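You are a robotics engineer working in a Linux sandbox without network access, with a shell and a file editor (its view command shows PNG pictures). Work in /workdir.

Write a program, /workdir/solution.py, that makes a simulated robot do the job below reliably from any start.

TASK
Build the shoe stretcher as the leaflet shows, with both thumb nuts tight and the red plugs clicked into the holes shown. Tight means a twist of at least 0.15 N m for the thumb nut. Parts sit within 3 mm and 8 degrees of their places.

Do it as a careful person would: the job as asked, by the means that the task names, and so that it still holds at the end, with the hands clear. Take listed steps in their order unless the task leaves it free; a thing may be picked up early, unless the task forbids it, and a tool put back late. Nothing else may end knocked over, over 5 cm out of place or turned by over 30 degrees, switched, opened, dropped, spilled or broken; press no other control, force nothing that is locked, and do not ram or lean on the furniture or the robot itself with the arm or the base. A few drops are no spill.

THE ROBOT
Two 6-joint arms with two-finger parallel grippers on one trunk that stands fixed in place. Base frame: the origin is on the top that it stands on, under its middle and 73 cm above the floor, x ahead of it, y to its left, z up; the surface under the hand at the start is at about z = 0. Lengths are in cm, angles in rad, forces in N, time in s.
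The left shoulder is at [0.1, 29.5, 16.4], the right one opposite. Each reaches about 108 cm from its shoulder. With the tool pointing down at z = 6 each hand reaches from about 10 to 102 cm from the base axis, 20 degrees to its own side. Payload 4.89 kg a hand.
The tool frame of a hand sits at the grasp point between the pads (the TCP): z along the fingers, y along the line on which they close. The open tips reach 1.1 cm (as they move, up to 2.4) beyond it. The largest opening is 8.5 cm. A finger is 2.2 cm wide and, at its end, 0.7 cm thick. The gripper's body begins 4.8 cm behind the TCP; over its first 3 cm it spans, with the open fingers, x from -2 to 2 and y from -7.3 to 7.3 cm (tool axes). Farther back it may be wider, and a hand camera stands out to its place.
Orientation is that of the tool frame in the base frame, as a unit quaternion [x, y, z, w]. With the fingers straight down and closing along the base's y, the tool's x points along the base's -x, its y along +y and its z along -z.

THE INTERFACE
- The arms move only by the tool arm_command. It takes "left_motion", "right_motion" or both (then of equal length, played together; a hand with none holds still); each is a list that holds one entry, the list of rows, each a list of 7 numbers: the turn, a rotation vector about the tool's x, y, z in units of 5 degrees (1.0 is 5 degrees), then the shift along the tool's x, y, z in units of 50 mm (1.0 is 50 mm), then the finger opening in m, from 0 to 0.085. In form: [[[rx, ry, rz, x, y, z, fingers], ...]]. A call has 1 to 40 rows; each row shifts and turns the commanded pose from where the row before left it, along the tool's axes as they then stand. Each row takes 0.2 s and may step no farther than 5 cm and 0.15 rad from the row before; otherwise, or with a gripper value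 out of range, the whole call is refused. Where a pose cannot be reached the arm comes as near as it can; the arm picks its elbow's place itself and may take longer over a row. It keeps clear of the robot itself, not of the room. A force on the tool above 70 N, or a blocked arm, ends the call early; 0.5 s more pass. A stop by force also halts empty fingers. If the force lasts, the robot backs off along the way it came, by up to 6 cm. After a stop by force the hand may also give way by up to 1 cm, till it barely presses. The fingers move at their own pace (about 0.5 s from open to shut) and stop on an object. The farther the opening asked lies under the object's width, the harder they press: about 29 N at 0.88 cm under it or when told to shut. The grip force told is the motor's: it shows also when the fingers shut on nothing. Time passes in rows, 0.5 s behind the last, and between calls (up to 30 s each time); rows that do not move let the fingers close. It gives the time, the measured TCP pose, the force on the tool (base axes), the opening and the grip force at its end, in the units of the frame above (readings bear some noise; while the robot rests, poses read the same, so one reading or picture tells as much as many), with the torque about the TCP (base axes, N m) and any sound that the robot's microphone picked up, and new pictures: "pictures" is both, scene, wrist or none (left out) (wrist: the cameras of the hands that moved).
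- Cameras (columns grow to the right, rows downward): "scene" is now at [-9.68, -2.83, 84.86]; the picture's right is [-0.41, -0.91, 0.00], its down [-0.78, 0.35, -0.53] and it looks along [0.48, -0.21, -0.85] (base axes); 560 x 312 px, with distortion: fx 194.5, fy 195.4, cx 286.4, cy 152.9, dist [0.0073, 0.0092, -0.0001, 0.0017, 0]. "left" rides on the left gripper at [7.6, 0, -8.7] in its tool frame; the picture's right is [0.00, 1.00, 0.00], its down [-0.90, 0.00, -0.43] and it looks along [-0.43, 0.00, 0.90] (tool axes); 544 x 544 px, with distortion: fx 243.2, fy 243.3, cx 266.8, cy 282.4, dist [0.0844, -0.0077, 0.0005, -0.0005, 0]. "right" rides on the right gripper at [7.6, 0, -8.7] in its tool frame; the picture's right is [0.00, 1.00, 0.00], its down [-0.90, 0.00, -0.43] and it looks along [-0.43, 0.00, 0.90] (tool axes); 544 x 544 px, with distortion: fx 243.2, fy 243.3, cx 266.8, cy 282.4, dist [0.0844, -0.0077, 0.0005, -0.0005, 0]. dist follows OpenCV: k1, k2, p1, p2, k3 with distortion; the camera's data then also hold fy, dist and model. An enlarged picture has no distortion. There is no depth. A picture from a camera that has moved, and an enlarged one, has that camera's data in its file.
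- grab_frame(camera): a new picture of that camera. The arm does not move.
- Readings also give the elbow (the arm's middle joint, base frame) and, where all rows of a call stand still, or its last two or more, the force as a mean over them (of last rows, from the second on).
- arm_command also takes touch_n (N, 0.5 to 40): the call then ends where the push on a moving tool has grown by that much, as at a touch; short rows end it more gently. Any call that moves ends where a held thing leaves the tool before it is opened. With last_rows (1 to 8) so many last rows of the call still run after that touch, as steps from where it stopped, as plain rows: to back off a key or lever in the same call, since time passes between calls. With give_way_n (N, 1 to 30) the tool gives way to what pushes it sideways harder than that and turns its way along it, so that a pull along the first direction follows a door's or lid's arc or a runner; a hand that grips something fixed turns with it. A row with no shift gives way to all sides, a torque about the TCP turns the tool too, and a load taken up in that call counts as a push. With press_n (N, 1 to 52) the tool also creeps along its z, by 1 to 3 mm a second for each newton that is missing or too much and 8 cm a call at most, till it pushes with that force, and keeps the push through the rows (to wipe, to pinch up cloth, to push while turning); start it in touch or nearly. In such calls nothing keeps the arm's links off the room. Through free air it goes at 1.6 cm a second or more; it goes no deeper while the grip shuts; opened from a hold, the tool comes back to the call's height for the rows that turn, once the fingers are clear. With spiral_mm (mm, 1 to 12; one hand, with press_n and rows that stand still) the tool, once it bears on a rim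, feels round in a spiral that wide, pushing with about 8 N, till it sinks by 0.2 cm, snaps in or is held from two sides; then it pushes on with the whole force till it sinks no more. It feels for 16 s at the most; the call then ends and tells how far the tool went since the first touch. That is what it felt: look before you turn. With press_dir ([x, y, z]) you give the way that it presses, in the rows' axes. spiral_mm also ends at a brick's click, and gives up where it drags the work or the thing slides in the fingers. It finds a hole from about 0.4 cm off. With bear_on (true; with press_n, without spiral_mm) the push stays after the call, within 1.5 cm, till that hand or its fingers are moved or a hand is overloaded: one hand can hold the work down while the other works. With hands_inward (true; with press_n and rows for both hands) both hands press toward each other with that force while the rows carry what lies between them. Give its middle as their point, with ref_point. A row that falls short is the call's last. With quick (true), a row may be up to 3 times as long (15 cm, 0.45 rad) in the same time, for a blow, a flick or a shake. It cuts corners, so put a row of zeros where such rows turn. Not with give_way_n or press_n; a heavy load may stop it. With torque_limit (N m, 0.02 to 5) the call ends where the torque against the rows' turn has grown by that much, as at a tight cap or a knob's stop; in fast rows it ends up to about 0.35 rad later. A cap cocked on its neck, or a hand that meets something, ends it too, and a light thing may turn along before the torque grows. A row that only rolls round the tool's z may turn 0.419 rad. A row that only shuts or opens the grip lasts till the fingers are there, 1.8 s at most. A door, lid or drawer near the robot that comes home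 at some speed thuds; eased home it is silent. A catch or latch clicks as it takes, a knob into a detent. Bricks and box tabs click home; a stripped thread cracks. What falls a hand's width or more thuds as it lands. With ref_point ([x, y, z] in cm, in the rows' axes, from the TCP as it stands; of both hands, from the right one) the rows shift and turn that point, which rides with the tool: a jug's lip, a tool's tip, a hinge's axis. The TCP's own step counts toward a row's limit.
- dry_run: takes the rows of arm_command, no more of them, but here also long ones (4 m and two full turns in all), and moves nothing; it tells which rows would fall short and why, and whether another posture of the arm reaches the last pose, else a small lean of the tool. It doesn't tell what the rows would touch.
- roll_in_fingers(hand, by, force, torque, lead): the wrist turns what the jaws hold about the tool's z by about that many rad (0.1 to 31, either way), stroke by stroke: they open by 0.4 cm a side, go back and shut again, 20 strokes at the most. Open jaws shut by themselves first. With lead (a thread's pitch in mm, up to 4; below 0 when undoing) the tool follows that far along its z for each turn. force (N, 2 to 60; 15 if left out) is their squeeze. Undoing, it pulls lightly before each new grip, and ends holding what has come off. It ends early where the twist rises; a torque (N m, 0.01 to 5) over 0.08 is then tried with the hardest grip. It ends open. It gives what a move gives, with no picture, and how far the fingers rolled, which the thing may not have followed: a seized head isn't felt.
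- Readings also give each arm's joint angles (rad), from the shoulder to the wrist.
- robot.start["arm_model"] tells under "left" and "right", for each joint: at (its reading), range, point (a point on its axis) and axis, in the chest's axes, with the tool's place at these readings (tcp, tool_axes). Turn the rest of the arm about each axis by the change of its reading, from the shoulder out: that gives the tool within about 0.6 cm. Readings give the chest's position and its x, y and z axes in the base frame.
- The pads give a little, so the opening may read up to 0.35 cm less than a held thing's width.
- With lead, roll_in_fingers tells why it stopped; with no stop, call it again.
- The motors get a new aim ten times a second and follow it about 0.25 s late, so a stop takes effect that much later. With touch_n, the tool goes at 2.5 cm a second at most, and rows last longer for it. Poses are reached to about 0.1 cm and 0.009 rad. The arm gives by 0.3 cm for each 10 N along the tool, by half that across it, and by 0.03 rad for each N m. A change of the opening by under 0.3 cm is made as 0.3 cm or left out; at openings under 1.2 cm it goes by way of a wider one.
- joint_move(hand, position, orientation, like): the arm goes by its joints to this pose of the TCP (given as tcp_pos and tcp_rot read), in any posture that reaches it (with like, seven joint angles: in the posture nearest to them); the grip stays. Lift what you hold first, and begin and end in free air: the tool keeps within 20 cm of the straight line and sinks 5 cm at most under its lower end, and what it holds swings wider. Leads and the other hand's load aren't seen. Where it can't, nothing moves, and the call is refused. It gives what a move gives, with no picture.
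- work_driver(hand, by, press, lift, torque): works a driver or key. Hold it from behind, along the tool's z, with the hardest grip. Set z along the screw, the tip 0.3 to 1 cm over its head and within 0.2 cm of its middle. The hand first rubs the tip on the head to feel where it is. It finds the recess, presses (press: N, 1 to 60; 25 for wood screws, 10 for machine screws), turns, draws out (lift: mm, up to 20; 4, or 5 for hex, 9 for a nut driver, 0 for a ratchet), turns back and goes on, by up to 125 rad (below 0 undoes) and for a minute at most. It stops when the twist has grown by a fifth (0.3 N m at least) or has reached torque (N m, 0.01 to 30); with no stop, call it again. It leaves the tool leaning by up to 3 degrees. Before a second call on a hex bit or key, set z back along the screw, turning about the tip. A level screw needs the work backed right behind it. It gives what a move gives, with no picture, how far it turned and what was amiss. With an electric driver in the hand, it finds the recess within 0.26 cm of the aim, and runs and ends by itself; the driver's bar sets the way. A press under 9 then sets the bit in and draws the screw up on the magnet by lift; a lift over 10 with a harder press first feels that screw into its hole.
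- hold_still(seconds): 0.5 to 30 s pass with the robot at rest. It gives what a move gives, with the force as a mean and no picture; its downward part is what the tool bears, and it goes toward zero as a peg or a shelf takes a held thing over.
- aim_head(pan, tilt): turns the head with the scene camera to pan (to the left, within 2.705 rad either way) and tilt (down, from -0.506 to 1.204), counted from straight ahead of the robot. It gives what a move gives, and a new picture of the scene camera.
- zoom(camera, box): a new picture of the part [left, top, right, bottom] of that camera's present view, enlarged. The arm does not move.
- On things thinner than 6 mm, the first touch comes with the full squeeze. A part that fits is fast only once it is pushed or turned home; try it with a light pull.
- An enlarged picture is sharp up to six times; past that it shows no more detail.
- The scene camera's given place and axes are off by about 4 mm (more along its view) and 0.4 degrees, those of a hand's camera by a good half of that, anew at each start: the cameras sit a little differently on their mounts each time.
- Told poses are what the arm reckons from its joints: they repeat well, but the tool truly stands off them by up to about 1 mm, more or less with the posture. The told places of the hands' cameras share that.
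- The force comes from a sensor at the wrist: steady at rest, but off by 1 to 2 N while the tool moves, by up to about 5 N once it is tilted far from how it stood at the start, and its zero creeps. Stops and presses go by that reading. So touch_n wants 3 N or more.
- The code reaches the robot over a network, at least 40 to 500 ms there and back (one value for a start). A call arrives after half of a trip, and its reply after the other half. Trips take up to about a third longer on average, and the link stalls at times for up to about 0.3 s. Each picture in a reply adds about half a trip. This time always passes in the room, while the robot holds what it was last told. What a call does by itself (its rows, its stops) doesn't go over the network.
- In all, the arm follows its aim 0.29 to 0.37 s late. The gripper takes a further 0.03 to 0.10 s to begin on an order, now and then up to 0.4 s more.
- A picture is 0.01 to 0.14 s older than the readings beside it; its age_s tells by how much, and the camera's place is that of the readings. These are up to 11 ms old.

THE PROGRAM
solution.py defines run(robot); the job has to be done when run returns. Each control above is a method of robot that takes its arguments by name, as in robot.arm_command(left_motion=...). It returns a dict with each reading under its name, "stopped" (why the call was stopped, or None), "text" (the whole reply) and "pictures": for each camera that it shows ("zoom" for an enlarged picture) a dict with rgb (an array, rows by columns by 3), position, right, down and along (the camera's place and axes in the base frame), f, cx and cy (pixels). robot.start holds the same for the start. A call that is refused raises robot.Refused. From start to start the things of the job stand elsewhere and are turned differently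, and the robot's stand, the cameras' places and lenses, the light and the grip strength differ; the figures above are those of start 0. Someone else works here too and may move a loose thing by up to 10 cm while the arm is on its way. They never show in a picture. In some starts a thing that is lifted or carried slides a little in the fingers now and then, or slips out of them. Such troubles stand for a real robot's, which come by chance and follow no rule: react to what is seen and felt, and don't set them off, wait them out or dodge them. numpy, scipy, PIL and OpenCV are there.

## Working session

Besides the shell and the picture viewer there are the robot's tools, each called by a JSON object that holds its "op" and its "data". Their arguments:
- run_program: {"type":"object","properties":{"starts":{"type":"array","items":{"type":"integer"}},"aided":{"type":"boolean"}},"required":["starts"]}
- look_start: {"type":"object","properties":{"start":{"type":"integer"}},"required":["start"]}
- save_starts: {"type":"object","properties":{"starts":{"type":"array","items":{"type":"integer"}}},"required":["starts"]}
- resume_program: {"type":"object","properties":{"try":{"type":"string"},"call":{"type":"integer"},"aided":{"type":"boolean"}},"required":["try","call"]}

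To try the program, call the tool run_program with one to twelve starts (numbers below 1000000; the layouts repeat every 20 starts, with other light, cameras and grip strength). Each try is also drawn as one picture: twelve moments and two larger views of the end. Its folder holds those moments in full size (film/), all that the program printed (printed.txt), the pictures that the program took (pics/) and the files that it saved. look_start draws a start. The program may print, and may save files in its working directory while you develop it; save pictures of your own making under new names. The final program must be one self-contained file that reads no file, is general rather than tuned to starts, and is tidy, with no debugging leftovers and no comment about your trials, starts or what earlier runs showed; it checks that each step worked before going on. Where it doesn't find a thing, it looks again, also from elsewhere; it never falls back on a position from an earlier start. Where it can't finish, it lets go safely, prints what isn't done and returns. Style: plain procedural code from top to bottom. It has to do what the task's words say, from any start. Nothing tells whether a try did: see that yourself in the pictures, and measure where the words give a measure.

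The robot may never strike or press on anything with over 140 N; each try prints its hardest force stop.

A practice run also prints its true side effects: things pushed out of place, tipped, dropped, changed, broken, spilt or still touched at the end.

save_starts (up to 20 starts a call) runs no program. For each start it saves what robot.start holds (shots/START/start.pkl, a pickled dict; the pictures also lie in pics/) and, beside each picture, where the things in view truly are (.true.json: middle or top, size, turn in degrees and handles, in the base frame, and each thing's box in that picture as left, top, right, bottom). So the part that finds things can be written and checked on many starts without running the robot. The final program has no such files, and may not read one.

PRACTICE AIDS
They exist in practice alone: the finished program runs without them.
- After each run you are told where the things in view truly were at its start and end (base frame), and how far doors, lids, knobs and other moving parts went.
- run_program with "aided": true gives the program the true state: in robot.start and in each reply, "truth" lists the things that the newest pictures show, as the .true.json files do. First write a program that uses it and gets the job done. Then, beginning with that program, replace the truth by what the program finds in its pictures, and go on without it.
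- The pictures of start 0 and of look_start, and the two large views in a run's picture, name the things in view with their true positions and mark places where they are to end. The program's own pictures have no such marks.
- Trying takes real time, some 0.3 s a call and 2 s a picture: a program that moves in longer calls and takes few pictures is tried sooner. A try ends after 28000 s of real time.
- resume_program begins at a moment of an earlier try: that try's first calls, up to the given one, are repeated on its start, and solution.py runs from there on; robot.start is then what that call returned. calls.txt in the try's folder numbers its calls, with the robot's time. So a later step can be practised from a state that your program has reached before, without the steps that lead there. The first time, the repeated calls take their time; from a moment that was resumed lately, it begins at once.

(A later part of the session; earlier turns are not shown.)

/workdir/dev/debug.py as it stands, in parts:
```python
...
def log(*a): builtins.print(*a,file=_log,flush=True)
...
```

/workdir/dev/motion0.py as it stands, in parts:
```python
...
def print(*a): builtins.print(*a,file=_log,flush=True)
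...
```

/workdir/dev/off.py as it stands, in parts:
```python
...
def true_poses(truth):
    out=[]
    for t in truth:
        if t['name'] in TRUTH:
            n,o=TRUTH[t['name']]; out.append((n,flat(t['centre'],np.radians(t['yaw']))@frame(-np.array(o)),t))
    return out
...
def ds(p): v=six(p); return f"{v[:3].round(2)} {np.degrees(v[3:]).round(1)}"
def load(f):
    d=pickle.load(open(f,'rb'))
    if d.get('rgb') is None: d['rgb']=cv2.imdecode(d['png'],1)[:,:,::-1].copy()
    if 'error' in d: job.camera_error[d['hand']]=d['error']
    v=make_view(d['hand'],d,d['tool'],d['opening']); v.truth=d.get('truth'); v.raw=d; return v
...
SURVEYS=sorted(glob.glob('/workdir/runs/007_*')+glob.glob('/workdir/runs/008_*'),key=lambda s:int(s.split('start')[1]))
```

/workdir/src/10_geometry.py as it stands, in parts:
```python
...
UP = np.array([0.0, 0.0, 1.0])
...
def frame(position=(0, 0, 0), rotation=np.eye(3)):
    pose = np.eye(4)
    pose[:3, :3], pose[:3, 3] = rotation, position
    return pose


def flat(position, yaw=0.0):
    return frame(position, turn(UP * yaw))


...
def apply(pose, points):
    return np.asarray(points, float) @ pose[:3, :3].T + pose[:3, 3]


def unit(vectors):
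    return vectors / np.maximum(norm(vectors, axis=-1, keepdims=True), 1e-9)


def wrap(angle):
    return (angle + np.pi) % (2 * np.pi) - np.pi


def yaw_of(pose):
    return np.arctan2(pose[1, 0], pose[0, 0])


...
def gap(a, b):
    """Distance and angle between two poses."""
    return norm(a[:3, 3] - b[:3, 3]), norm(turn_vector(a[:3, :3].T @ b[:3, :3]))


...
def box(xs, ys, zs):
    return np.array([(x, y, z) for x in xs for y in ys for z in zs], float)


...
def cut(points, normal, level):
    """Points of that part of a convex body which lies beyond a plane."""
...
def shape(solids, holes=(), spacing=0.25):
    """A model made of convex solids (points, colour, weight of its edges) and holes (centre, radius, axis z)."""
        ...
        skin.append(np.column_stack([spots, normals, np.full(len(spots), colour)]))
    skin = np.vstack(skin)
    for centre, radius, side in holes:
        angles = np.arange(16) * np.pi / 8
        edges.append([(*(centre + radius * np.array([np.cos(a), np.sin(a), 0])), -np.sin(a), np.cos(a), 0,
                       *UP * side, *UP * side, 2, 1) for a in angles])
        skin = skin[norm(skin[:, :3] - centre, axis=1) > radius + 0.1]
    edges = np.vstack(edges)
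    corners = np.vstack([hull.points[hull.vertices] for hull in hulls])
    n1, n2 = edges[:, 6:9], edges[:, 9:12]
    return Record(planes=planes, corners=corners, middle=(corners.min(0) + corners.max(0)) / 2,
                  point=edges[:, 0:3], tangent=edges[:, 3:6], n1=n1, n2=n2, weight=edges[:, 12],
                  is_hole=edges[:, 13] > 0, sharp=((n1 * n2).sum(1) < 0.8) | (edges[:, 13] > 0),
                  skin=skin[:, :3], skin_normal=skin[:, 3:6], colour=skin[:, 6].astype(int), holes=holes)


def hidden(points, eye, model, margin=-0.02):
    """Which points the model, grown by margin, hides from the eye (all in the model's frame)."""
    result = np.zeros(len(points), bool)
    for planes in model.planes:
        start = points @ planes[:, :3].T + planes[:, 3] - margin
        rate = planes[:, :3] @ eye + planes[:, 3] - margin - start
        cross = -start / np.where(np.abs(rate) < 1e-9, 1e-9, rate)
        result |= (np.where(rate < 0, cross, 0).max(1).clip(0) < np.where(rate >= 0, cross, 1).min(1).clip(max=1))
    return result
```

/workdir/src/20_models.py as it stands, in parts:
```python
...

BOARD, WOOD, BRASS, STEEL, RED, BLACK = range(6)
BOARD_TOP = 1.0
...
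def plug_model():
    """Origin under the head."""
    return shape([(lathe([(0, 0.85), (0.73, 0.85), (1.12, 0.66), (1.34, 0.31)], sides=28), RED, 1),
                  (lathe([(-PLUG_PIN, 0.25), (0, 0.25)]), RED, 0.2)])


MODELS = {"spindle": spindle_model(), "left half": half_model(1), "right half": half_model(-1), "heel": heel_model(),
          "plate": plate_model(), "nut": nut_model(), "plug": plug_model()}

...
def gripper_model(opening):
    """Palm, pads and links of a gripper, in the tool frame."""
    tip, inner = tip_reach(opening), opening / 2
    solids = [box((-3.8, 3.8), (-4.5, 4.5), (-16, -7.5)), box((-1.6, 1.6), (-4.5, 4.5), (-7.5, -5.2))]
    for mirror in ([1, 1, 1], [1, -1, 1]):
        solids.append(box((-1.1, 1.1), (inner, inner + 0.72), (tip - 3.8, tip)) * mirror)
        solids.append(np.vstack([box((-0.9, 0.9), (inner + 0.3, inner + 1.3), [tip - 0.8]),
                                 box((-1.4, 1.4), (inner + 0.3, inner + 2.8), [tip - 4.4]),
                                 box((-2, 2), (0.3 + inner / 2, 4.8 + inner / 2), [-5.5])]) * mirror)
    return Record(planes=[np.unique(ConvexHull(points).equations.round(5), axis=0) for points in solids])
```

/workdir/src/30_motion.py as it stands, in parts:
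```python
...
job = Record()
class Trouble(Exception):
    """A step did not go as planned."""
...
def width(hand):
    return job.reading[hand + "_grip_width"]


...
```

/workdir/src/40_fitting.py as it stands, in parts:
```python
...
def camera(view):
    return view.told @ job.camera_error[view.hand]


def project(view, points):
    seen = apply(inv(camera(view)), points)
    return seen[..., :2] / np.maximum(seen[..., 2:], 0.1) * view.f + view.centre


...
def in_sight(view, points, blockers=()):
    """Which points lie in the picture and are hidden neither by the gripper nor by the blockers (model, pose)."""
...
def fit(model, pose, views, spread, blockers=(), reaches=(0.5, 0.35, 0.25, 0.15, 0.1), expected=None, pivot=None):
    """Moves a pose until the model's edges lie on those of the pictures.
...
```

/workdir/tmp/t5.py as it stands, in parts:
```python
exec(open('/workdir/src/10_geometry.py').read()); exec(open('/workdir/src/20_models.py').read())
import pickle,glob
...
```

View /workdir/tmp/a.png

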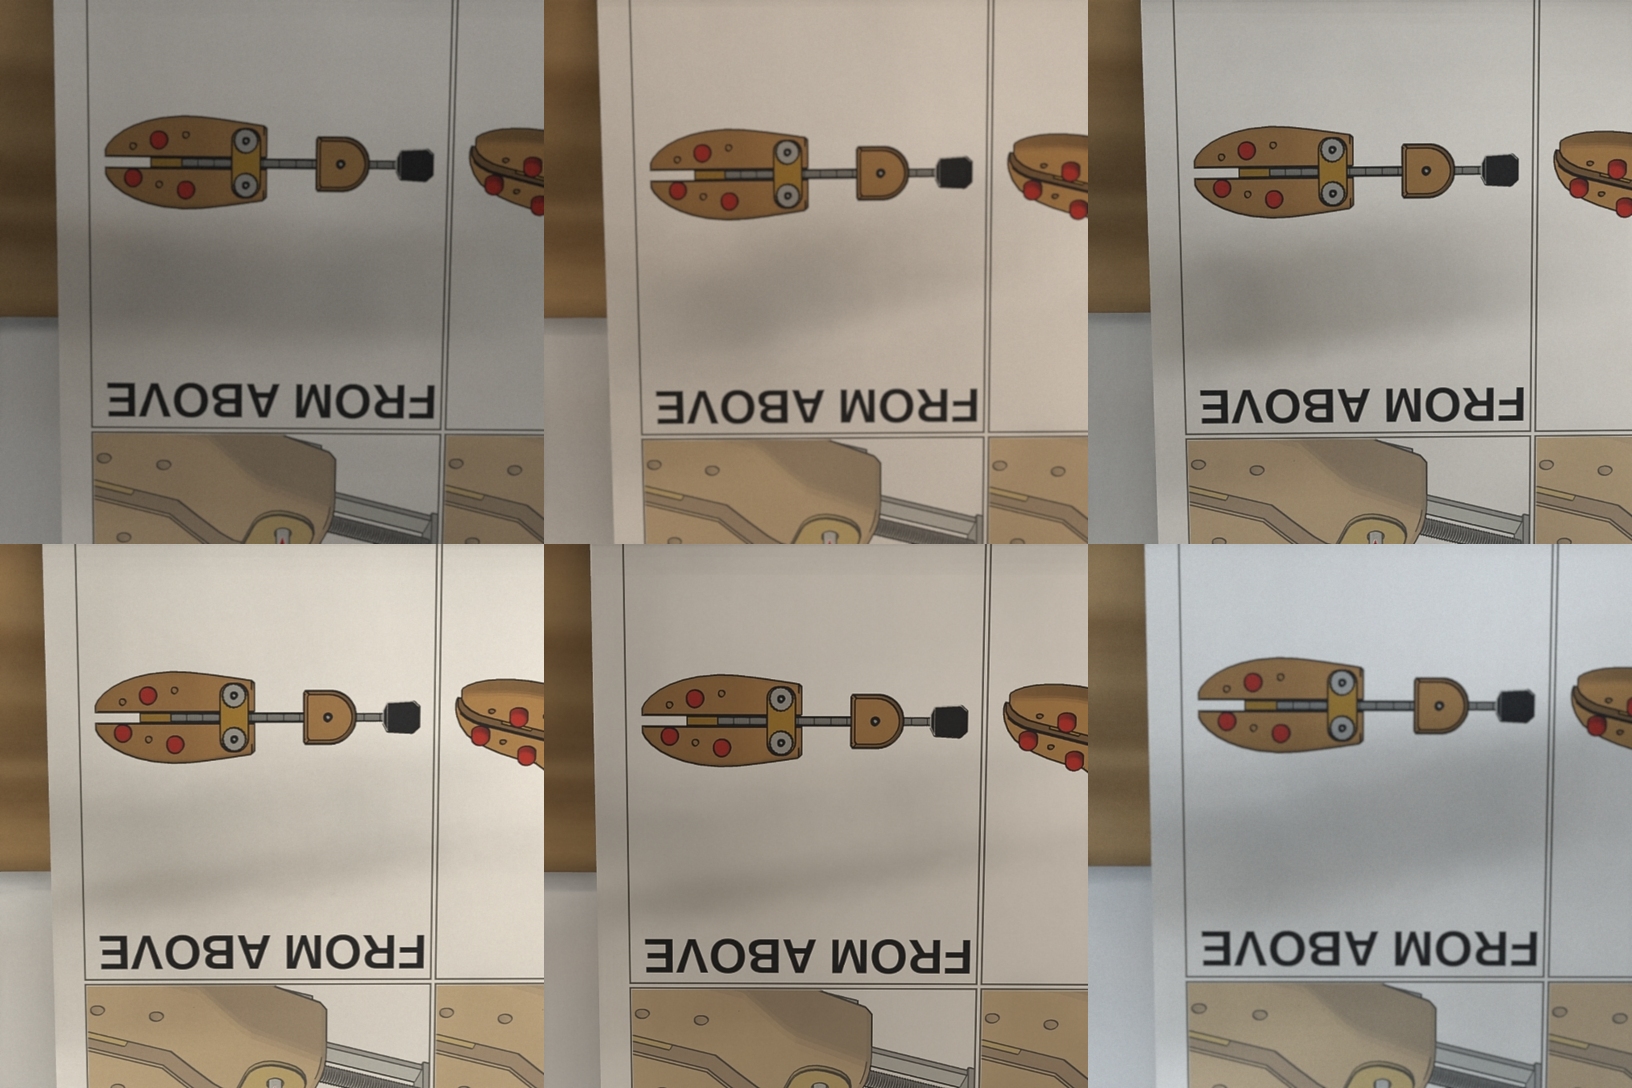

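```bash
cd /workdir && python - <<'E'
import re
g=open('src/10_geometry.py').read()
g=g.replace('''    corners = np.vstack([hull.points[hull.vertices] for hull in hulls])
    n1, n2 = edges[:, 6:9], edges[:, 9:12]
    return Record(planes=planes, corners=corners,''','''    pieces = [hull.points[hull.vertices] for hull in hulls]
    corners = np.vstack(pieces)
    n1, n2 = edges[:, 6:9], edges[:, 9:12]
    return Record(planes=planes, pieces=pieces, corners=corners,''')
g=g.replace('''def hidden(points''','''def obstacle(pieces):
    """A model that only takes up room."""
    return Record(pieces=pieces, planes=[np.unique(ConvexHull(points).equations.round(5), axis=0) for points in pieces])


def hidden(points''')
open('src/10_geometry.py','w').write(g)
m=open('src/20_models.py').read()
m=m.replace("BOARD, WOOD, BRASS, STEEL, RED, BLACK = range(6)","BLUE, WOOD, BRASS, GREY, RED = range(5)").replace("STEEL","GREY").replace("BLACK","GREY")
m=m.replace("    return Record(planes=[np.unique(ConvexHull(points).equations.round(5), axis=0) for points in solids])","    return obstacle(solids)")
m=m.replace('''"plug": plug_model()}''','''"plug": plug_model(),
          "block": shape([(box((-7, 7), (-2.5, 2.5), (0, 1.8)), WOOD, 1)])}''')
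open('src/20_models.py','w').write(m)
E
cat > src/50_search.py <<'E'

# ---------------------------------------------------------------- searching pictures

CELL = 0.3
GROUND = np.dstack(np.meshgrid(np.arange(0, 68, CELL), np.arange(-66, 66, CELL), [0], indexing="ij"))
SHADES = np.array([(-0.5, 0.02), (0.55, 0.07), (1.0, 0.3), (0.0, 0.01), (1.0, -0.3)], np.float32)
UNSURE = 0.35


def tints(view):
    """For each pixel, the logarithms of red against blue, of green against both, and of the brightness."""
    red, green, blue = np.log(cv2.GaussianBlur(view.rgb.astype(np.float32), (0, 0), 0.7) + 4).transpose(2, 0, 1)
    return red - blue, green - (red + blue) / 2, (red + green + blue) / 3


def colour_cast(view):
    """How much too warm the camera shows things, told from the blue board."""
    warmth = cv2.blur(tints(view)[0], (7, 7))
    return np.median(warmth[warmth < np.percentile(warmth, 4) + 0.12]) - SHADES[BLUE, 0]


def colours(view):
    """For each of the shades, how well each pixel agrees with it."""
    warmth, green, _ = tints(view)
    distance = np.array([((warmth - job.cast[view.hand] - w) / 0.3) ** 2 + ((green - g) / 0.13) ** 2 for w, g in SHADES])
    likeness = np.exp(distance.min(0) - distance)
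    return (likeness / likeness.sum(0)).astype(np.float32)


def covered(view, things):
    """The pixels that the things (model, pose) take up."""
    mask, eye = np.zeros(view.rgb.shape[:2], np.uint8), camera(view)
    for model, pose in things:
        for piece in model.pieces:
            points = cut(apply(pose, piece), eye[:3, 2], eye[:3, 3] @ eye[:3, 2] + 1)
            if len(points):
                cv2.fillConvexPoly(mask, cv2.convexHull(project(view, points).round().astype(np.int32)), 1)
    return cv2.dilate(mask, np.ones((3, 3))) > 0


def from_above(view, image, height, outside=0.0):
    """A picture laid out on the level plane at that height."""
    pixels = project(view, GROUND + UP * height).astype(np.float32)
    return cv2.remap(image, pixels, None, cv2.INTER_LINEAR, borderValue=outside)


def largest_patch(views, shade, height, allowed=True):
    """Ground points of the largest patch of one shade."""
    seen = np.max([from_above(view, colours(view)[shade] * ~covered(view, [(view.gripper, view.tool)]), height)
                   for view in views], axis=0)
    mask = cv2.morphologyEx(((seen > 0.6) & allowed).astype(np.uint8), cv2.MORPH_OPEN, np.ones((5, 5)))
    joined = cv2.morphologyEx(mask, cv2.MORPH_CLOSE, np.ones((15, 15)))
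    count, labels, sizes, _ = cv2.connectedComponentsWithStats(joined)
    if count < 2 or sizes[1:, 4].max() * CELL ** 2 < 60:
        raise Trouble("the board or the leaflet is not in sight")
    return GROUND[(labels == 1 + sizes[1:, 4].argmax()) & (mask > 0)]


def find_board(views):
    """The board's pose (x away from the robot) and half its depth and width."""
    centre, _, angle = cv2.minAreaRect((points := largest_patch(views, BLUE, BOARD_TOP))[:, :2].astype(np.float32))
    pose = flat([*centre, 0], wrap(4 * np.radians(angle)) / 4)
    return pose, np.abs(apply(inv(pose), points)[:, :2]).max(0)


def find_leaflet(views):
    """The middle of the leaflet's foot behind the board, x away from the robot."""
    behind = apply(inv(job.board), GROUND)[..., 0] - job.board_size[0]
    points = apply(inv(job.board), largest_patch(views, GREY, 0, (behind > 0.5) & (behind < 9)))
    foot = points[points[:, 0] < np.percentile(points[:, 0], 25)]
    return job.board @ frame([np.percentile(points[:, 0], 5), (foot[:, 1].min() + foot[:, 1].max()) / 2, 0])


def clues(view, known):
    """Maps of the shades and of small dark spots, without what the known things explain."""
    maps, light = colours(view), tints(view)[2]
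    board = (obstacle([box(*np.outer(job.board_size - 0.4, [-1, 1]), (0.9, 1))]), job.board)
    maps[WOOD] *= np.where(covered(view, [board]), 1, 0.5)
    span = int(1.3 * view.f / camera(view)[2, 3]) | 1
    spots = np.min([cv2.morphologyEx(light, cv2.MORPH_BLACKHAT, np.uint8(line)) for line in
                    (np.ones((1, span)), np.ones((span, 1)), np.eye(span), np.eye(span)[::-1])], axis=0)
    spots = cv2.dilate(np.clip(spots / 0.4, 0, 1), np.ones((3, 3)))
    maps = np.concatenate([maps, [spots]])
    maps[:, covered(view, [(view.gripper, view.tool), *known])] = 0
    return maps


def guesses(view, maps, model, rest, yaws, count):
    """The poses at which a model, resting that way, covers most of its colours and its holes cover dark spots."""
    chosen = np.random.default_rng(0).permutation(len(model.skin))[:70]
    holes = [centre for centre, _, side in model.holes if side * rest[2, 2] > 0.6]
    points = apply(rest, np.vstack([model.skin[chosen], *holes]))
    middle = apply(rest, model.middle) * [1, 1, 0]
    keys = list(zip([*model.colour[chosen], *[-1] * len(holes)], (points[:, 2] * 2).round() / 2))
    weights = np.r_[np.full(len(chosen), 1 / len(chosen)), np.full(len(holes), 0.5 / max(len(holes), 1))]
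    rim = int(norm(points - middle, axis=1).max() / CELL) + 1
    layers = {key: np.pad(from_above(view, maps[key[0]], key[1]), rim) for key in set(keys)}
    rows, columns = GROUND.shape[:2]
    found = []
    for yaw in yaws:
        score = np.zeros((rows, columns), np.float32)
        steps = (apply(flat([0, 0, 0], yaw), points - middle)[:, :2] / CELL).round().astype(int) + rim
        for key, weight, (row, column) in zip(keys, weights, steps):
            cv2.scaleAdd(layers[key][row:row + rows, column:column + columns], weight, score, score)
        peaks = (score == cv2.dilate(score, np.ones((7, 7)))) & (score > 0.45 * weights.sum())
        found += [(value / weights.sum(), flat(spot, yaw) @ frame(-middle) @ rest)
                  for value, spot in sorted(zip(score[peaks], GROUND[peaks]), key=lambda peak: -peak[0])[:count]]
    kept = []
    for value, pose in sorted(found, key=lambda guess: -guess[0]):
        near = [gap(pose @ frame(model.middle), taken @ frame(model.middle)) for _, taken in kept]
        if len(kept) < count and all(distance > 1.5 or angle > 0.4 for distance, angle in near):
            kept.append((value, pose))
    return kept
E
cat > tmp/s1.py <<'E'
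exec(open('/workdir/dev/off.py').read())
for r in SURVEYS:
    views=[load(f'{r}/{n}.pkl') for n in ('sw_left','sw_right')]
    job.cast={v.hand:colour_cast(v) for v in views}
    T={t['name']:t for v in views for t in v.truth}; B=T['blue work board']; L=T['stretcher leaflet']
    t=time.time(); job.board,job.board_size=find_board(views); lf=find_leaflet(views)
    Lp=flat([*L['centre'][:2],0],np.radians(L['yaw']+90))
    print(r[-9:],np.array(list(job.cast.values())),'board',(job.board[:2,3]-B['centre'][:2]),round(np.degrees(yaw_of(job.board))-B['yaw']-90,1),job.board_size,'leaf',ds(inv(Lp)@lf),L['size'],round(time.time()-t,2))
E
python tmp/s1.py
```

```text
07_start0 [-0.04 -0.02] board [-0.45 -0.35] 0.0 [14.25 37.05] leaf [-9.6   0.03  0.  ] [0. 0. 1.] [42.0, 19.3, 26.5] 0.11
07_start1 [-0.02  0.07] board [-0.23  0.  ] -0.3 [14.23 37.18] leaf [-9.61  0.06  0.  ] [ 0.   0.  -0.3] [42.0, 19.3, 26.5] 0.09
07_start2 [-0.17 -0.13] board [-0.55 -0.05] 0.0 [14.55 37.35] leaf [-9.6   1.05  0.  ] [0. 0. 0.] [42.0, 19.3, 26.5] 0.08
07_start3 [0.08 0.14] board [-0.3  -0.15] 0.0 [14.4  37.05] leaf [-9.8 -0.7  0. ] [0. 0. 0.] [42.0, 19.3, 26.5] 0.09
07_start4 [ 0.24 -0.02] board [-0.15 -0.1 ] 0.0 [14.25 37.2 ] leaf [-9.5   0.65  0.  ] [0. 0. 0.] [42.0, 19.3, 26.5] 0.08
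07_start5 [-0.02 -0.06] board [-0.11 -0.17] 0.2 [14.33 37.21] leaf [-9.61  0.77  0.  ] [ 0.   0.  -1.8] [42.0, 19.3, 26.5] 0.09
07_start6 [-0.01 -0.06] board [-0.03  0.05] -0.2 [14.6  37.25] leaf [-9.14  0.09  0.  ] [0.  0.  0.8] [42.0, 19.3, 26.5] 0.08
07_start7 [ 0.03 -0.03] board [-0.15 -0.25] 0.0 [14.25 37.35] leaf [-9.1  -0.16  0.  ] [0. 0. 1.] [42.0, 19.3, 26.5] 0.09
07_start9 [-0.11 -0.09] board [-0.26  0.11] -0.6 [14.51 37.22] leaf [-9.6   0.02  0.  ] [ 0.   0.  -1.6] [42.0, 19.3, 26.5] 0.08
7_start10 [-0.03 -0.03] board [-0.15 -0.25] 0.0 [14.25 37.05] leaf [-9.22 -0.1   0.  ] [0. 0. 0.] [42.0, 19.3, 26.5] 0.09
7_start11 [-0.02  0.02] board [-0.2 -0.2] 0.0 [14.4 37.5] leaf [-9.5  -0.45  0.  ] [0. 0. 0.] [42.0, 19.3, 26.5] 0.08
7_start12 [0.04 0.04] board [-0.  -0.3] 0.0 [14.1 37.2] leaf [-9.5 -0.3  0. ] [0. 0. 0.] [42.0, 19.3, 26.5] 0.09
8_start13 [-0.01 -0.06] board [ 0.12 -0.28] 0.1 [14.34 37.16] leaf [-9.24  0.19  0.  ] [ 0.   0.  -2.9] [42.0, 19.3, 26.5] 0.08
8_start14 [-0.1  -0.03] board [-0.1 -0.2] 0.0 [14.4 37.2] leaf [-9.3  0.6  0. ] [0. 0. 0.] [42.0, 19.3, 26.5] 0.09
8_start15 [0.02 0.09] board [-0.45 -0.4 ] 0.0 [14.25 36.9 ] leaf [-9.7  -0.37  0.  ] [0. 0. 1.] [42.0, 19.3, 26.5] 0.08
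8_start16 [0.03 0.  ] board [-0.15 -0.15] 0.0 [14.25 37.35] leaf [-9.31 -0.24  0.  ] [ 0.  0. -1.] [42.0, 19.3, 26.5] 0.09
8_start17 [-0.12 -0.11] board [0.15 0.05] 0.0 [14.25 37.05] leaf [-9.1   0.11  0.  ] [ 0.  0. -1.] [42.0, 19.3, 26.5] 0.08
8_start18 [-0.12 -0.08] board [-0.16  0.23] -0.3 [14.41 37.36] leaf [-9.3  -0.38  0.  ] [ 0.   0.  -1.3] [42.0, 19.3, 26.5] 0.09
8_start19 [-0.02 -0.02] board [-0.15 -0.2 ] 0.0 [14.25 37.2 ] leaf [-9.5  -0.05  0.  ] [0. 0. 0.] [42.0, 19.3, 26.5] 0.09
8_start28 [-0.14 -0.16] board [0.15 0.  ] 0.0 [14.25 36.9 ] leaf [-9.08  1.01  0.  ] [ 0.  0. -1.] [42.0, 19.3, 26.5] 0.09
start1021 [-0.08 -0.11] board [-0.3  -0.06] -0.1 [14.45 37.31] leaf [-9.44  0.06  0.  ] [ 0.   0.  -0.1] [42.0, 19.3, 26.5] 0.09
start5042 [-0.04 -0.04] board [ 0.05 -0.2 ] 0.0 [14.25 37.2 ] leaf [-9.3  0.3  0. ] [0. 0. 0.] [42.0, 19.3, 26.5] 0.09
```

```bash
cd /workdir && cat >> src/50_search.py <<'E'


def colour_match(view, maps, model, pose):
    """How well the picture shows a model's colours at that pose, and the share of it that is in sight."""
    points, eye = apply(pose, model.skin), apply(inv(pose), camera(view)[:3, 3])
    facing_us = np.flatnonzero((unit(eye - model.skin) * model.skin_normal).sum(1) > 0.3)
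    facing_us = facing_us[~hidden(model.skin[facing_us], eye, model)]
    seen = facing_us[in_sight(view, points[facing_us])]
    if len(seen) < 3:
        return 0.0, 0.0
    column, row = project(view, points[seen]).round().astype(int).T
    return maps[model.colour[seen], row, column].mean(), len(seen) / len(facing_us)
E
cat > tmp/s2.py <<'E'
exec(open('/workdir/dev/off.py').read())
LEVEL={'plate':1.7,'plug':2.8}
YAWS={'spindle':np.arange(120)*np.pi/60,'block':np.arange(30)*np.pi/30,'heel':np.arange(12)*np.pi/6,'plate':np.arange(18)*np.pi/18,'nut':[0],'plug':[0]}
ims=[]
for r in SURVEYS[int(sys.argv[1])::2]:
    views=[load(f'{r}/{n}.pkl') for n in ('sw_left','sw_right')]
    job.cast={v.hand:colour_cast(v) for v in views}
    job.board,job.board_size=find_board(views); lf=find_leaflet(views)
    TP=[x for v in views for x in true_poses(v.truth)]
    known=[(obstacle([np.array([(x,y,z) for x,z in((0,0),(15.3,26.5),(19,0)) for y in (-21,21)])]),lf)]
    t0=time.time(); out=[]
    for kind,n in [('plug',3),('block',1),('spindle',1),('left half',1),('right half',1),('heel',1),('plate',1),('nut',2)]:
        m=MODELS[kind]; c=[]
        for v in views:
            maps=clues(v,known); full=colours(v)
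            for s,p in guesses(v,maps,m,frame([0,0,LEVEL.get(kind,1)]),YAWS.get(kind,np.arange(60)*np.pi/30),6):
                p,q=fit(m,p,[v],[1,1,.15,.02,.02,.2],known,reaches=(.7,.5,.35,.25,.2))
                cm,vis=colour_match(v,full,m,p)
                e=min([norm(apply(p,m.middle)-apply(tp,m.middle))+(kind not in('nut','plug'))*abs(wrap((yaw_of(p)-yaw_of(tp))*(1+(kind=='plate'))))*3 for k,tp,_ in TP if k==kind] or [0])
                c.append((q*cm*s*vis**.5,s,q,cm,vis,e,p,v.hand))
        c.sort(key=lambda a:-a[0]); got=[]
        for a in c:
            if len(got)<n and all(norm(a[6][:3,3]-b[6][:3,3])>1.6 for b in got): got.append(a)
        for a in got: known.append((m,a[6]))
        wrong=max([a[0] for a in c if a[5]>1.5] or [0])
        out.append(f"{kind[:5]} "+'/'.join(f"{a[0]:.2f}"+('' if a[5]<1.2 else f'!!({a[5]:.1f})') for a in got)+f"<{wrong:.2f}>")
    print(r[-7:],' '.join(out),round(time.time()-t0,1),flush=True)
E
export OMP_NUM_THREADS=1 OPENBLAS_NUM_THREADS=1; python tmp/s2.py 0 > tmp/o0 & python tmp/s2.py 1 > tmp/o1; wait; cat tmp/o0 tmp/o1
```

```text
_start0 plug 0.74/0.65/0.64<0.00> block 0.65<0.00> spind 0.43<0.11> left  0.56<0.16> right 0.44<0.13> heel 0.39!!(5.2)<0.39> plate 0.50<0.17> nut 0.55/0.37<0.27> 4.4
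_start2 plug 0.67/0.65/0.62<0.00> block 0.62<0.00> spind 0.43<0.09> left  0.57<0.17> right 0.49<0.19> heel 0.50<0.32> plate 0.55<0.17> nut 0.39/0.35<0.26> 6.0
_start4 plug 0.75/0.75/0.74<0.00> block 0.71<0.00> spind 0.50<0.12> left  0.55<0.18> right 0.52<0.17> heel 0.61<0.35> plate 0.52<0.17> nut 0.63/0.36<0.24> 4.8
_start6 plug 0.69/0.64/0.63<0.00> block 0.49<0.00> spind 0.35<0.09> left  0.55<0.18> right 0.61<0.17> heel 0.57<0.46> plate 0.56<0.15> nut 0.66/0.47<0.17> 4.3
_start9 plug 0.83/0.76/0.71<0.00> block 0.73<0.00> spind 0.39<0.12> left  0.52<0.17> right 0.46<0.15> heel 0.62<0.39> plate 0.56<0.16> nut 0.62/0.57<0.23> 4.2
start11 plug 0.76/0.69/0.65<0.00> block 0.70<0.00> spind 0.38<0.14> left  0.60<0.19> right 0.58<0.18> heel 0.55<0.39> plate 0.58<0.18> nut 0.46/0.42<0.25> 5.6
start13 plug 0.78/0.78/0.75<0.00> block 0.40<0.00> spind 0.39<0.11> left  0.54<0.20> right 0.51<0.19> heel 0.61<0.37> plate 0.63<0.19> nut 0.62/0.44<0.24> 4.6
start15 plug 0.72/0.68/0.67<0.00> block 0.42<0.00> spind 0.46<0.11> left  0.61<0.16> right 0.40<0.13> heel 0.63<0.38> plate 0.63<0.14> nut 0.40/0.36<0.30> 4.2
start17 plug 0.62/0.61/0.59<0.00> block 0.43<0.00> spind 0.11!!(50.5)<0.11> left  0.54<0.19> right 0.55<0.13> heel 0.45<0.33> plate 0.55<0.13> nut 0.37/0.30!!(64.0)<0.30> 4.0
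start19 plug 0.74/0.69/0.69<0.00> block 0.54<0.00> spind 0.42<0.09> left  0.61<0.17> right 0.44<0.13> heel 0.53<0.34> plate 0.67<0.20> nut 0.53/0.36<0.23> 4.4
art1021 plug 0.75/0.71/0.69<0.00> block 0.43<0.00> spind 0.44<0.08> left  0.63<0.19> right 0.57<0.16> heel 0.65<0.40> plate 0.67<0.22> nut 0.57/0.56<0.26> 4.9
_start1 plug 0.73/0.72/0.54<0.00> block 0.42<0.00> spind 0.44<0.08> left  0.63<0.17> right 0.49<0.14> heel 0.58<0.39> plate 0.62<0.17> nut 0.56/0.52<0.18> 4.4
_start3 plug 0.65/0.55/0.54<0.00> block 0.70<0.00> spind 0.43<0.14> left  0.56<0.22> right 0.50<0.16> heel 0.58<0.40> plate 0.56<0.18> nut 0.56/0.45<0.25> 5.5
_start5 plug 0.77/0.71/0.60<0.00> block 0.67<0.00> spind 0.29<0.13> left  0.56<0.20> right 0.59<0.16> heel 0.58<0.34> plate 0.48<0.14> nut 0.65/0.34<0.25> 4.8
_start7 plug 0.78/0.69/0.66<0.00> block 0.70<0.00> spind 0.45<0.12> left  0.58<0.21> right 0.62<0.16> heel 0.61<0.43> plate 0.47<0.16> nut 0.52/0.33<0.24> 4.4
start10 plug 0.78/0.73/0.72<0.00> block 0.43<0.00> spind 0.35<0.12> left  0.53<0.19> right 0.58<0.18> heel 0.59<0.38> plate 0.63<0.15> nut 0.42/0.42<0.23> 4.3
start12 plug 0.74/0.73/0.66<0.00> block 0.70<0.00> spind 0.51<0.11> left  0.56<0.21> right 0.58<0.19> heel 0.57<0.45> plate 0.54<0.17> nut 0.58/0.34<0.23> 4.8
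start14 plug 0.82/0.74/0.68<0.00> block 0.64<0.00> spind 0.50<0.13> left  0.54<0.17> right 0.57<0.18> heel 0.46<0.31> plate 0.53<0.17> nut 0.54/0.41<0.22> 6.1
start16 plug 0.79/0.75/0.74<0.00> block 0.71<0.00> spind 0.37<0.13> left  0.58<0.20> right 0.57<0.19> heel 0.62<0.43> plate 0.55<0.16> nut 0.61/0.38<0.24> 4.5
start18 plug 0.82/0.81/0.75<0.00> block 0.42<0.00> spind 0.41<0.12> left  0.59<0.21> right 0.61<0.17> heel 0.61<0.43> plate 0.66<0.16> nut 0.55/0.44<0.28> 4.4
start28 plug 0.75/0.72/0.65<0.00> block 0.67<0.00> spind 0.37<0.13> left  0.57<0.20> right 0.60<0.18> heel 0.46<0.41> plate 0.56<0.16> nut 0.55/0.53<0.27> 5.1
art5042 plug 0.73/0.71/0.68<0.00> block 0.63<0.00> spind 0.44<0.13> left  0.63<0.18> right 0.54<0.14> heel 0.53<0.35> plate 0.55<0.18> nut 0.42/0.37<0.24> 5.2
```

```bash
cd /workdir && python - <<'E'
import cv2,numpy as np
ims=[cv2.imread(f'runs/{s}/{n}.png') for s,n in (('008_start17','sw_right'),('008_start17','sw_left'),('008_start17','sv_left'),('007_start0','sw_right'),('008_start15','sw_right'),('008_start15','sw_left'))]
cv2.imwrite('tmp/a.png',np.vstack([np.hstack(ims[:3]),np.hstack(ims[3:])]))
import pickle
for s in ('008_start17',):
    for t in pickle.load(open(f'runs/{s}/sv_left.pkl','rb'))['truth']: print(t['name'],t['centre'],t['yaw'],t['tilt'],t['foot_top_z'])
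E
```

```text
stretcher spindle [22.6, -14.9, 4.0] 95.0 0 [1.0, 6.9]
left wooden toe half [29.8, 35.9, 3.1] -86.0 0 [1.0, 5.2]
right wooden toe half [31.8, -14.0, 3.1] 80.0 0 [1.0, 5.2]
brass hinge plate [42.5, 17.0, 1.9] -90.0 0 [1.7, 2.0]
wooden heel block [43.6, -1.2, 3.1] -30.0 0 [1.0, 5.1]
thumb nut [34.9, -1.3, 1.7] 180.0 0 [1.0, 2.4]
thumb nut [18.2, 23.2, 1.0] 129.0 44 [-0.6, 2.5]
red bunion plug [40.5, -14.4, 3.0] -90.0 0 [1.9, 4.1]
red bunion plug [40.5, -19.0, 3.0] -90.0 0 [1.9, 4.1]
red bunion plug [40.5, -23.6, 3.0] -90.0 0 [1.9, 4.1]
drilled plug block [40.5, -19.0, 1.9] -90.0 0 [1.0, 2.8]
blue work board [34.5, 7.0, 0.9] -90.0 0 [0.0, 1.7]
stretcher leaflet [60.7, 2.9, 13.3] -89.0 0 [0.0, 26.5]
```

View /workdir/tmp/a.png

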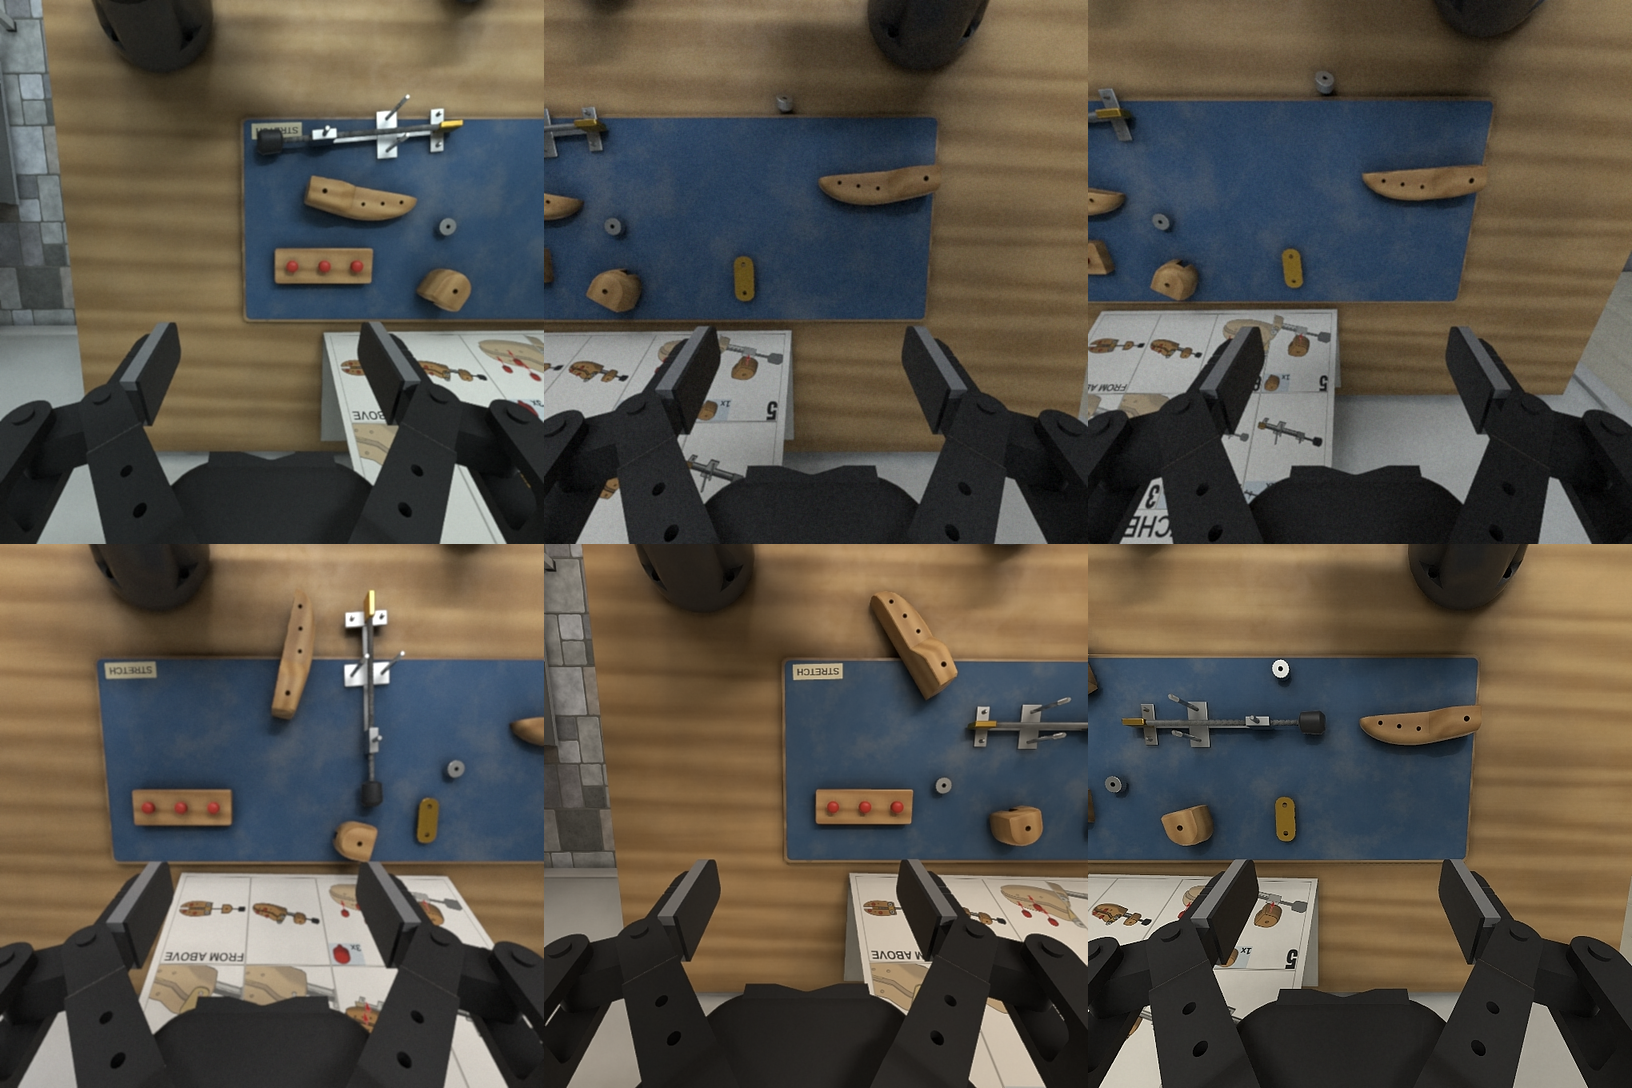

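```bash
cd /workdir && python - <<'E'
s=open('src/50_search.py').read()
s=s.replace('''    board = (obstacle([box(*np.outer(job.board_size - 0.4, [-1, 1]), (0.9, 1))]), job.board)
    maps[WOOD] *= np.where(covered(view, [board]), 1, 0.5)
    span = int(1.3 * view.f / camera(view)[2, 3]) | 1
''','''    span = int(1.3 * view.f / camera(view)[2, 3]) | 1
    for shade, size, share in [(WOOD, 7, 0.55), (GREY, 4, 0.9)]:
        expanse = cv2.morphologyEx(cv2.blur(maps[shade], (5, 5)), cv2.MORPH_OPEN, np.ones((size * span, size * span)))
        maps[shade] *= 1 - share * expanse
''')
s=s.replace("UNSURE = 0.35\n","")
s=s.replace('''    found = []
    for yaw in yaws:''','''    in_reach = (np.abs(apply(inv(job.board), GROUND)[..., :2]) < job.board_size + 15).all(2)
    found = []
    for yaw in yaws:''').replace("& (score > 0.45 * weights.sum())","& (score > 0.4 * weights.sum()) & in_reach")
open('src/50_search.py','w').write(s)
E
sed -i "s/wrong=max(\[a\[0\] for a in c if a\[5\]>1.5\] or \[0\])/wrong,wp=max([(a[0],a[6][:2,3].round()) for a in c if a[5]>1.5] or [(0,0)],key=lambda a:a[0])/; s/f\"<{wrong:.2f}>\"/f\"<{wrong:.2f}{wp if kind=='nut' else ''}>\"/" tmp/s2.py
export OMP_NUM_THREADS=1 OPENBLAS_NUM_THREADS=1; python tmp/s2.py 0 > tmp/o0 & python tmp/s2.py 1 > tmp/o1; wait; cat tmp/o0 tmp/o1
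```

```text
_start0 plug 0.74/0.65/0.64<0.00> block 0.65<0.00> spind 0.40<0.07> left  0.56<0.16> right 0.45<0.15> heel 0.54<0.39> plate 0.50<0.17> nut 0.54/0.36<0.16[ 22. -48.]> 5.0
_start2 plug 0.67/0.65/0.62<0.00> block 0.62<0.00> spind 0.40<0.08> left  0.57<0.17> right 0.49<0.20> heel 0.50<0.32> plate 0.55<0.17> nut 0.38/0.34<0.22[ 17. -48.]> 5.8
_start4 plug 0.75/0.75/0.74<0.00> block 0.71<0.00> spind 0.47<0.11> left  0.55<0.19> right 0.53<0.17> heel 0.61<0.35> plate 0.52<0.17> nut 0.61/0.35<0.19[ 22. -38.]> 4.6
_start6 plug 0.69/0.64/0.63<0.00> block 0.49<0.00> spind 0.31<0.08> left  0.56<0.18> right 0.60<0.17> heel 0.58<0.46> plate 0.56<0.15> nut 0.64/0.46<0.16[ 17. -32.]> 4.7
_start9 plug 0.83/0.76/0.71<0.00> block 0.73<0.00> spind 0.37<0.06> left  0.52<0.17> right 0.46<0.15> heel 0.62<0.39> plate 0.56<0.16> nut 0.61/0.56<0.21[ 19. -32.]> 5.1
start11 plug 0.76/0.69/0.65<0.00> block 0.70<0.00> spind 0.35<0.11> left  0.60<0.19> right 0.58<0.18> heel 0.55<0.39> plate 0.58<0.18> nut 0.45/0.41<0.22[ 22. -32.]> 6.2
start13 plug 0.78/0.78/0.75<0.00> block 0.40<0.00> spind 0.36<0.08> left  0.55<0.20> right 0.51<0.19> heel 0.62<0.37> plate 0.63<0.19> nut 0.60/0.43<0.20[ 20. -27.]> 4.9
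start15 plug 0.72/0.68/0.67<0.00> block 0.42<0.00> spind 0.42<0.11> left  0.61<0.16> right 0.42<0.13> heel 0.63<0.38> plate 0.63<0.14> nut 0.39/0.35<0.29[ 22. -24.]> 4.6
start17 plug 0.62/0.61/0.59<0.00> block 0.43<0.00> spind 0.43<0.08> left  0.54<0.19> right 0.55<0.13> heel 0.45<0.33> plate 0.55<0.13> nut 0.34/0.19!!(25.5)<0.19[ 22. -23.]> 4.3
start19 plug 0.74/0.69/0.69<0.00> block 0.54<0.00> spind 0.40<0.08> left  0.62<0.17> right 0.45<0.13> heel 0.53<0.36> plate 0.67<0.20> nut 0.52/0.36<0.23[ 22. -28.]> 5.4
art1021 plug 0.75/0.71/0.69<0.00> block 0.43<0.00> spind 0.43<0.08> left  0.63<0.19> right 0.57<0.16> heel 0.65<0.40> plate 0.67<0.22> nut 0.56/0.55<0.25[ 20. -26.]> 5.0
_start1 plug 0.73/0.72/0.54<0.00> block 0.42<0.00> spind 0.42<0.07> left  0.63<0.18> right 0.50<0.15> heel 0.58<0.39> plate 0.62<0.17> nut 0.54/0.51<0.18[ 20. -26.]> 5.6
_start3 plug 0.65/0.55/0.54<0.00> block 0.70<0.00> spind 0.40<0.08> left  0.56<0.22> right 0.51<0.17> heel 0.58<0.43> plate 0.56<0.18> nut 0.54/0.44<0.17[ 21. -33.]> 6.1
_start5 plug 0.77/0.71/0.60<0.00> block 0.67<0.00> spind 0.27<0.12> left  0.56<0.20> right 0.59<0.16> heel 0.58<0.34> plate 0.48<0.14> nut 0.64/0.33<0.15[ 18. -37.]> 4.7
_start7 plug 0.78/0.69/0.66<0.00> block 0.70<0.00> spind 0.42<0.10> left  0.58<0.21> right 0.62<0.17> heel 0.61<0.43> plate 0.47<0.16> nut 0.52/0.33<0.14[11. 37.]> 4.6
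start10 plug 0.78/0.73/0.72<0.00> block 0.43<0.00> spind 0.34<0.08> left  0.54<0.19> right 0.58<0.20> heel 0.60<0.38> plate 0.63<0.15> nut 0.42/0.41<0.22[ 22. -27.]> 4.9
start12 plug 0.74/0.73/0.66<0.00> block 0.70<0.00> spind 0.46<0.09> left  0.57<0.21> right 0.58<0.19> heel 0.58<0.45> plate 0.54<0.17> nut 0.56/0.33<0.16[ 22. -38.]> 5.4
start14 plug 0.82/0.74/0.68<0.00> block 0.64<0.00> spind 0.45<0.05> left  0.54<0.17> right 0.59<0.20> heel 0.46<0.31> plate 0.53<0.17> nut 0.53/0.40<0.14[ 17. -48.]> 4.4
start16 plug 0.79/0.75/0.74<0.00> block 0.71<0.00> spind 0.36<0.13> left  0.58<0.20> right 0.58<0.18> heel 0.66<0.44> plate 0.55<0.16> nut 0.60/0.38<0.20[ 22. -33.]> 4.9
start18 plug 0.82/0.81/0.75<0.00> block 0.42<0.00> spind 0.39<0.06> left  0.59<0.21> right 0.61<0.17> heel 0.61<0.43> plate 0.66<0.16> nut 0.54/0.43<0.29[ 20. -23.]> 4.5
start28 plug 0.75/0.72/0.65<0.00> block 0.67<0.00> spind 0.34<0.07> left  0.58<0.20> right 0.60<0.18> heel 0.46<0.41> plate 0.56<0.16> nut 0.54/0.51<0.15[ 22. -38.]> 5.7
art5042 plug 0.73/0.71/0.68<0.00> block 0.63<0.00> spind 0.41<0.08> left  0.63<0.19> right 0.54<0.14> heel 0.53<0.35> plate 0.55<0.18> nut 0.41/0.36<0.18[ 17. -48.]> 4.7
```

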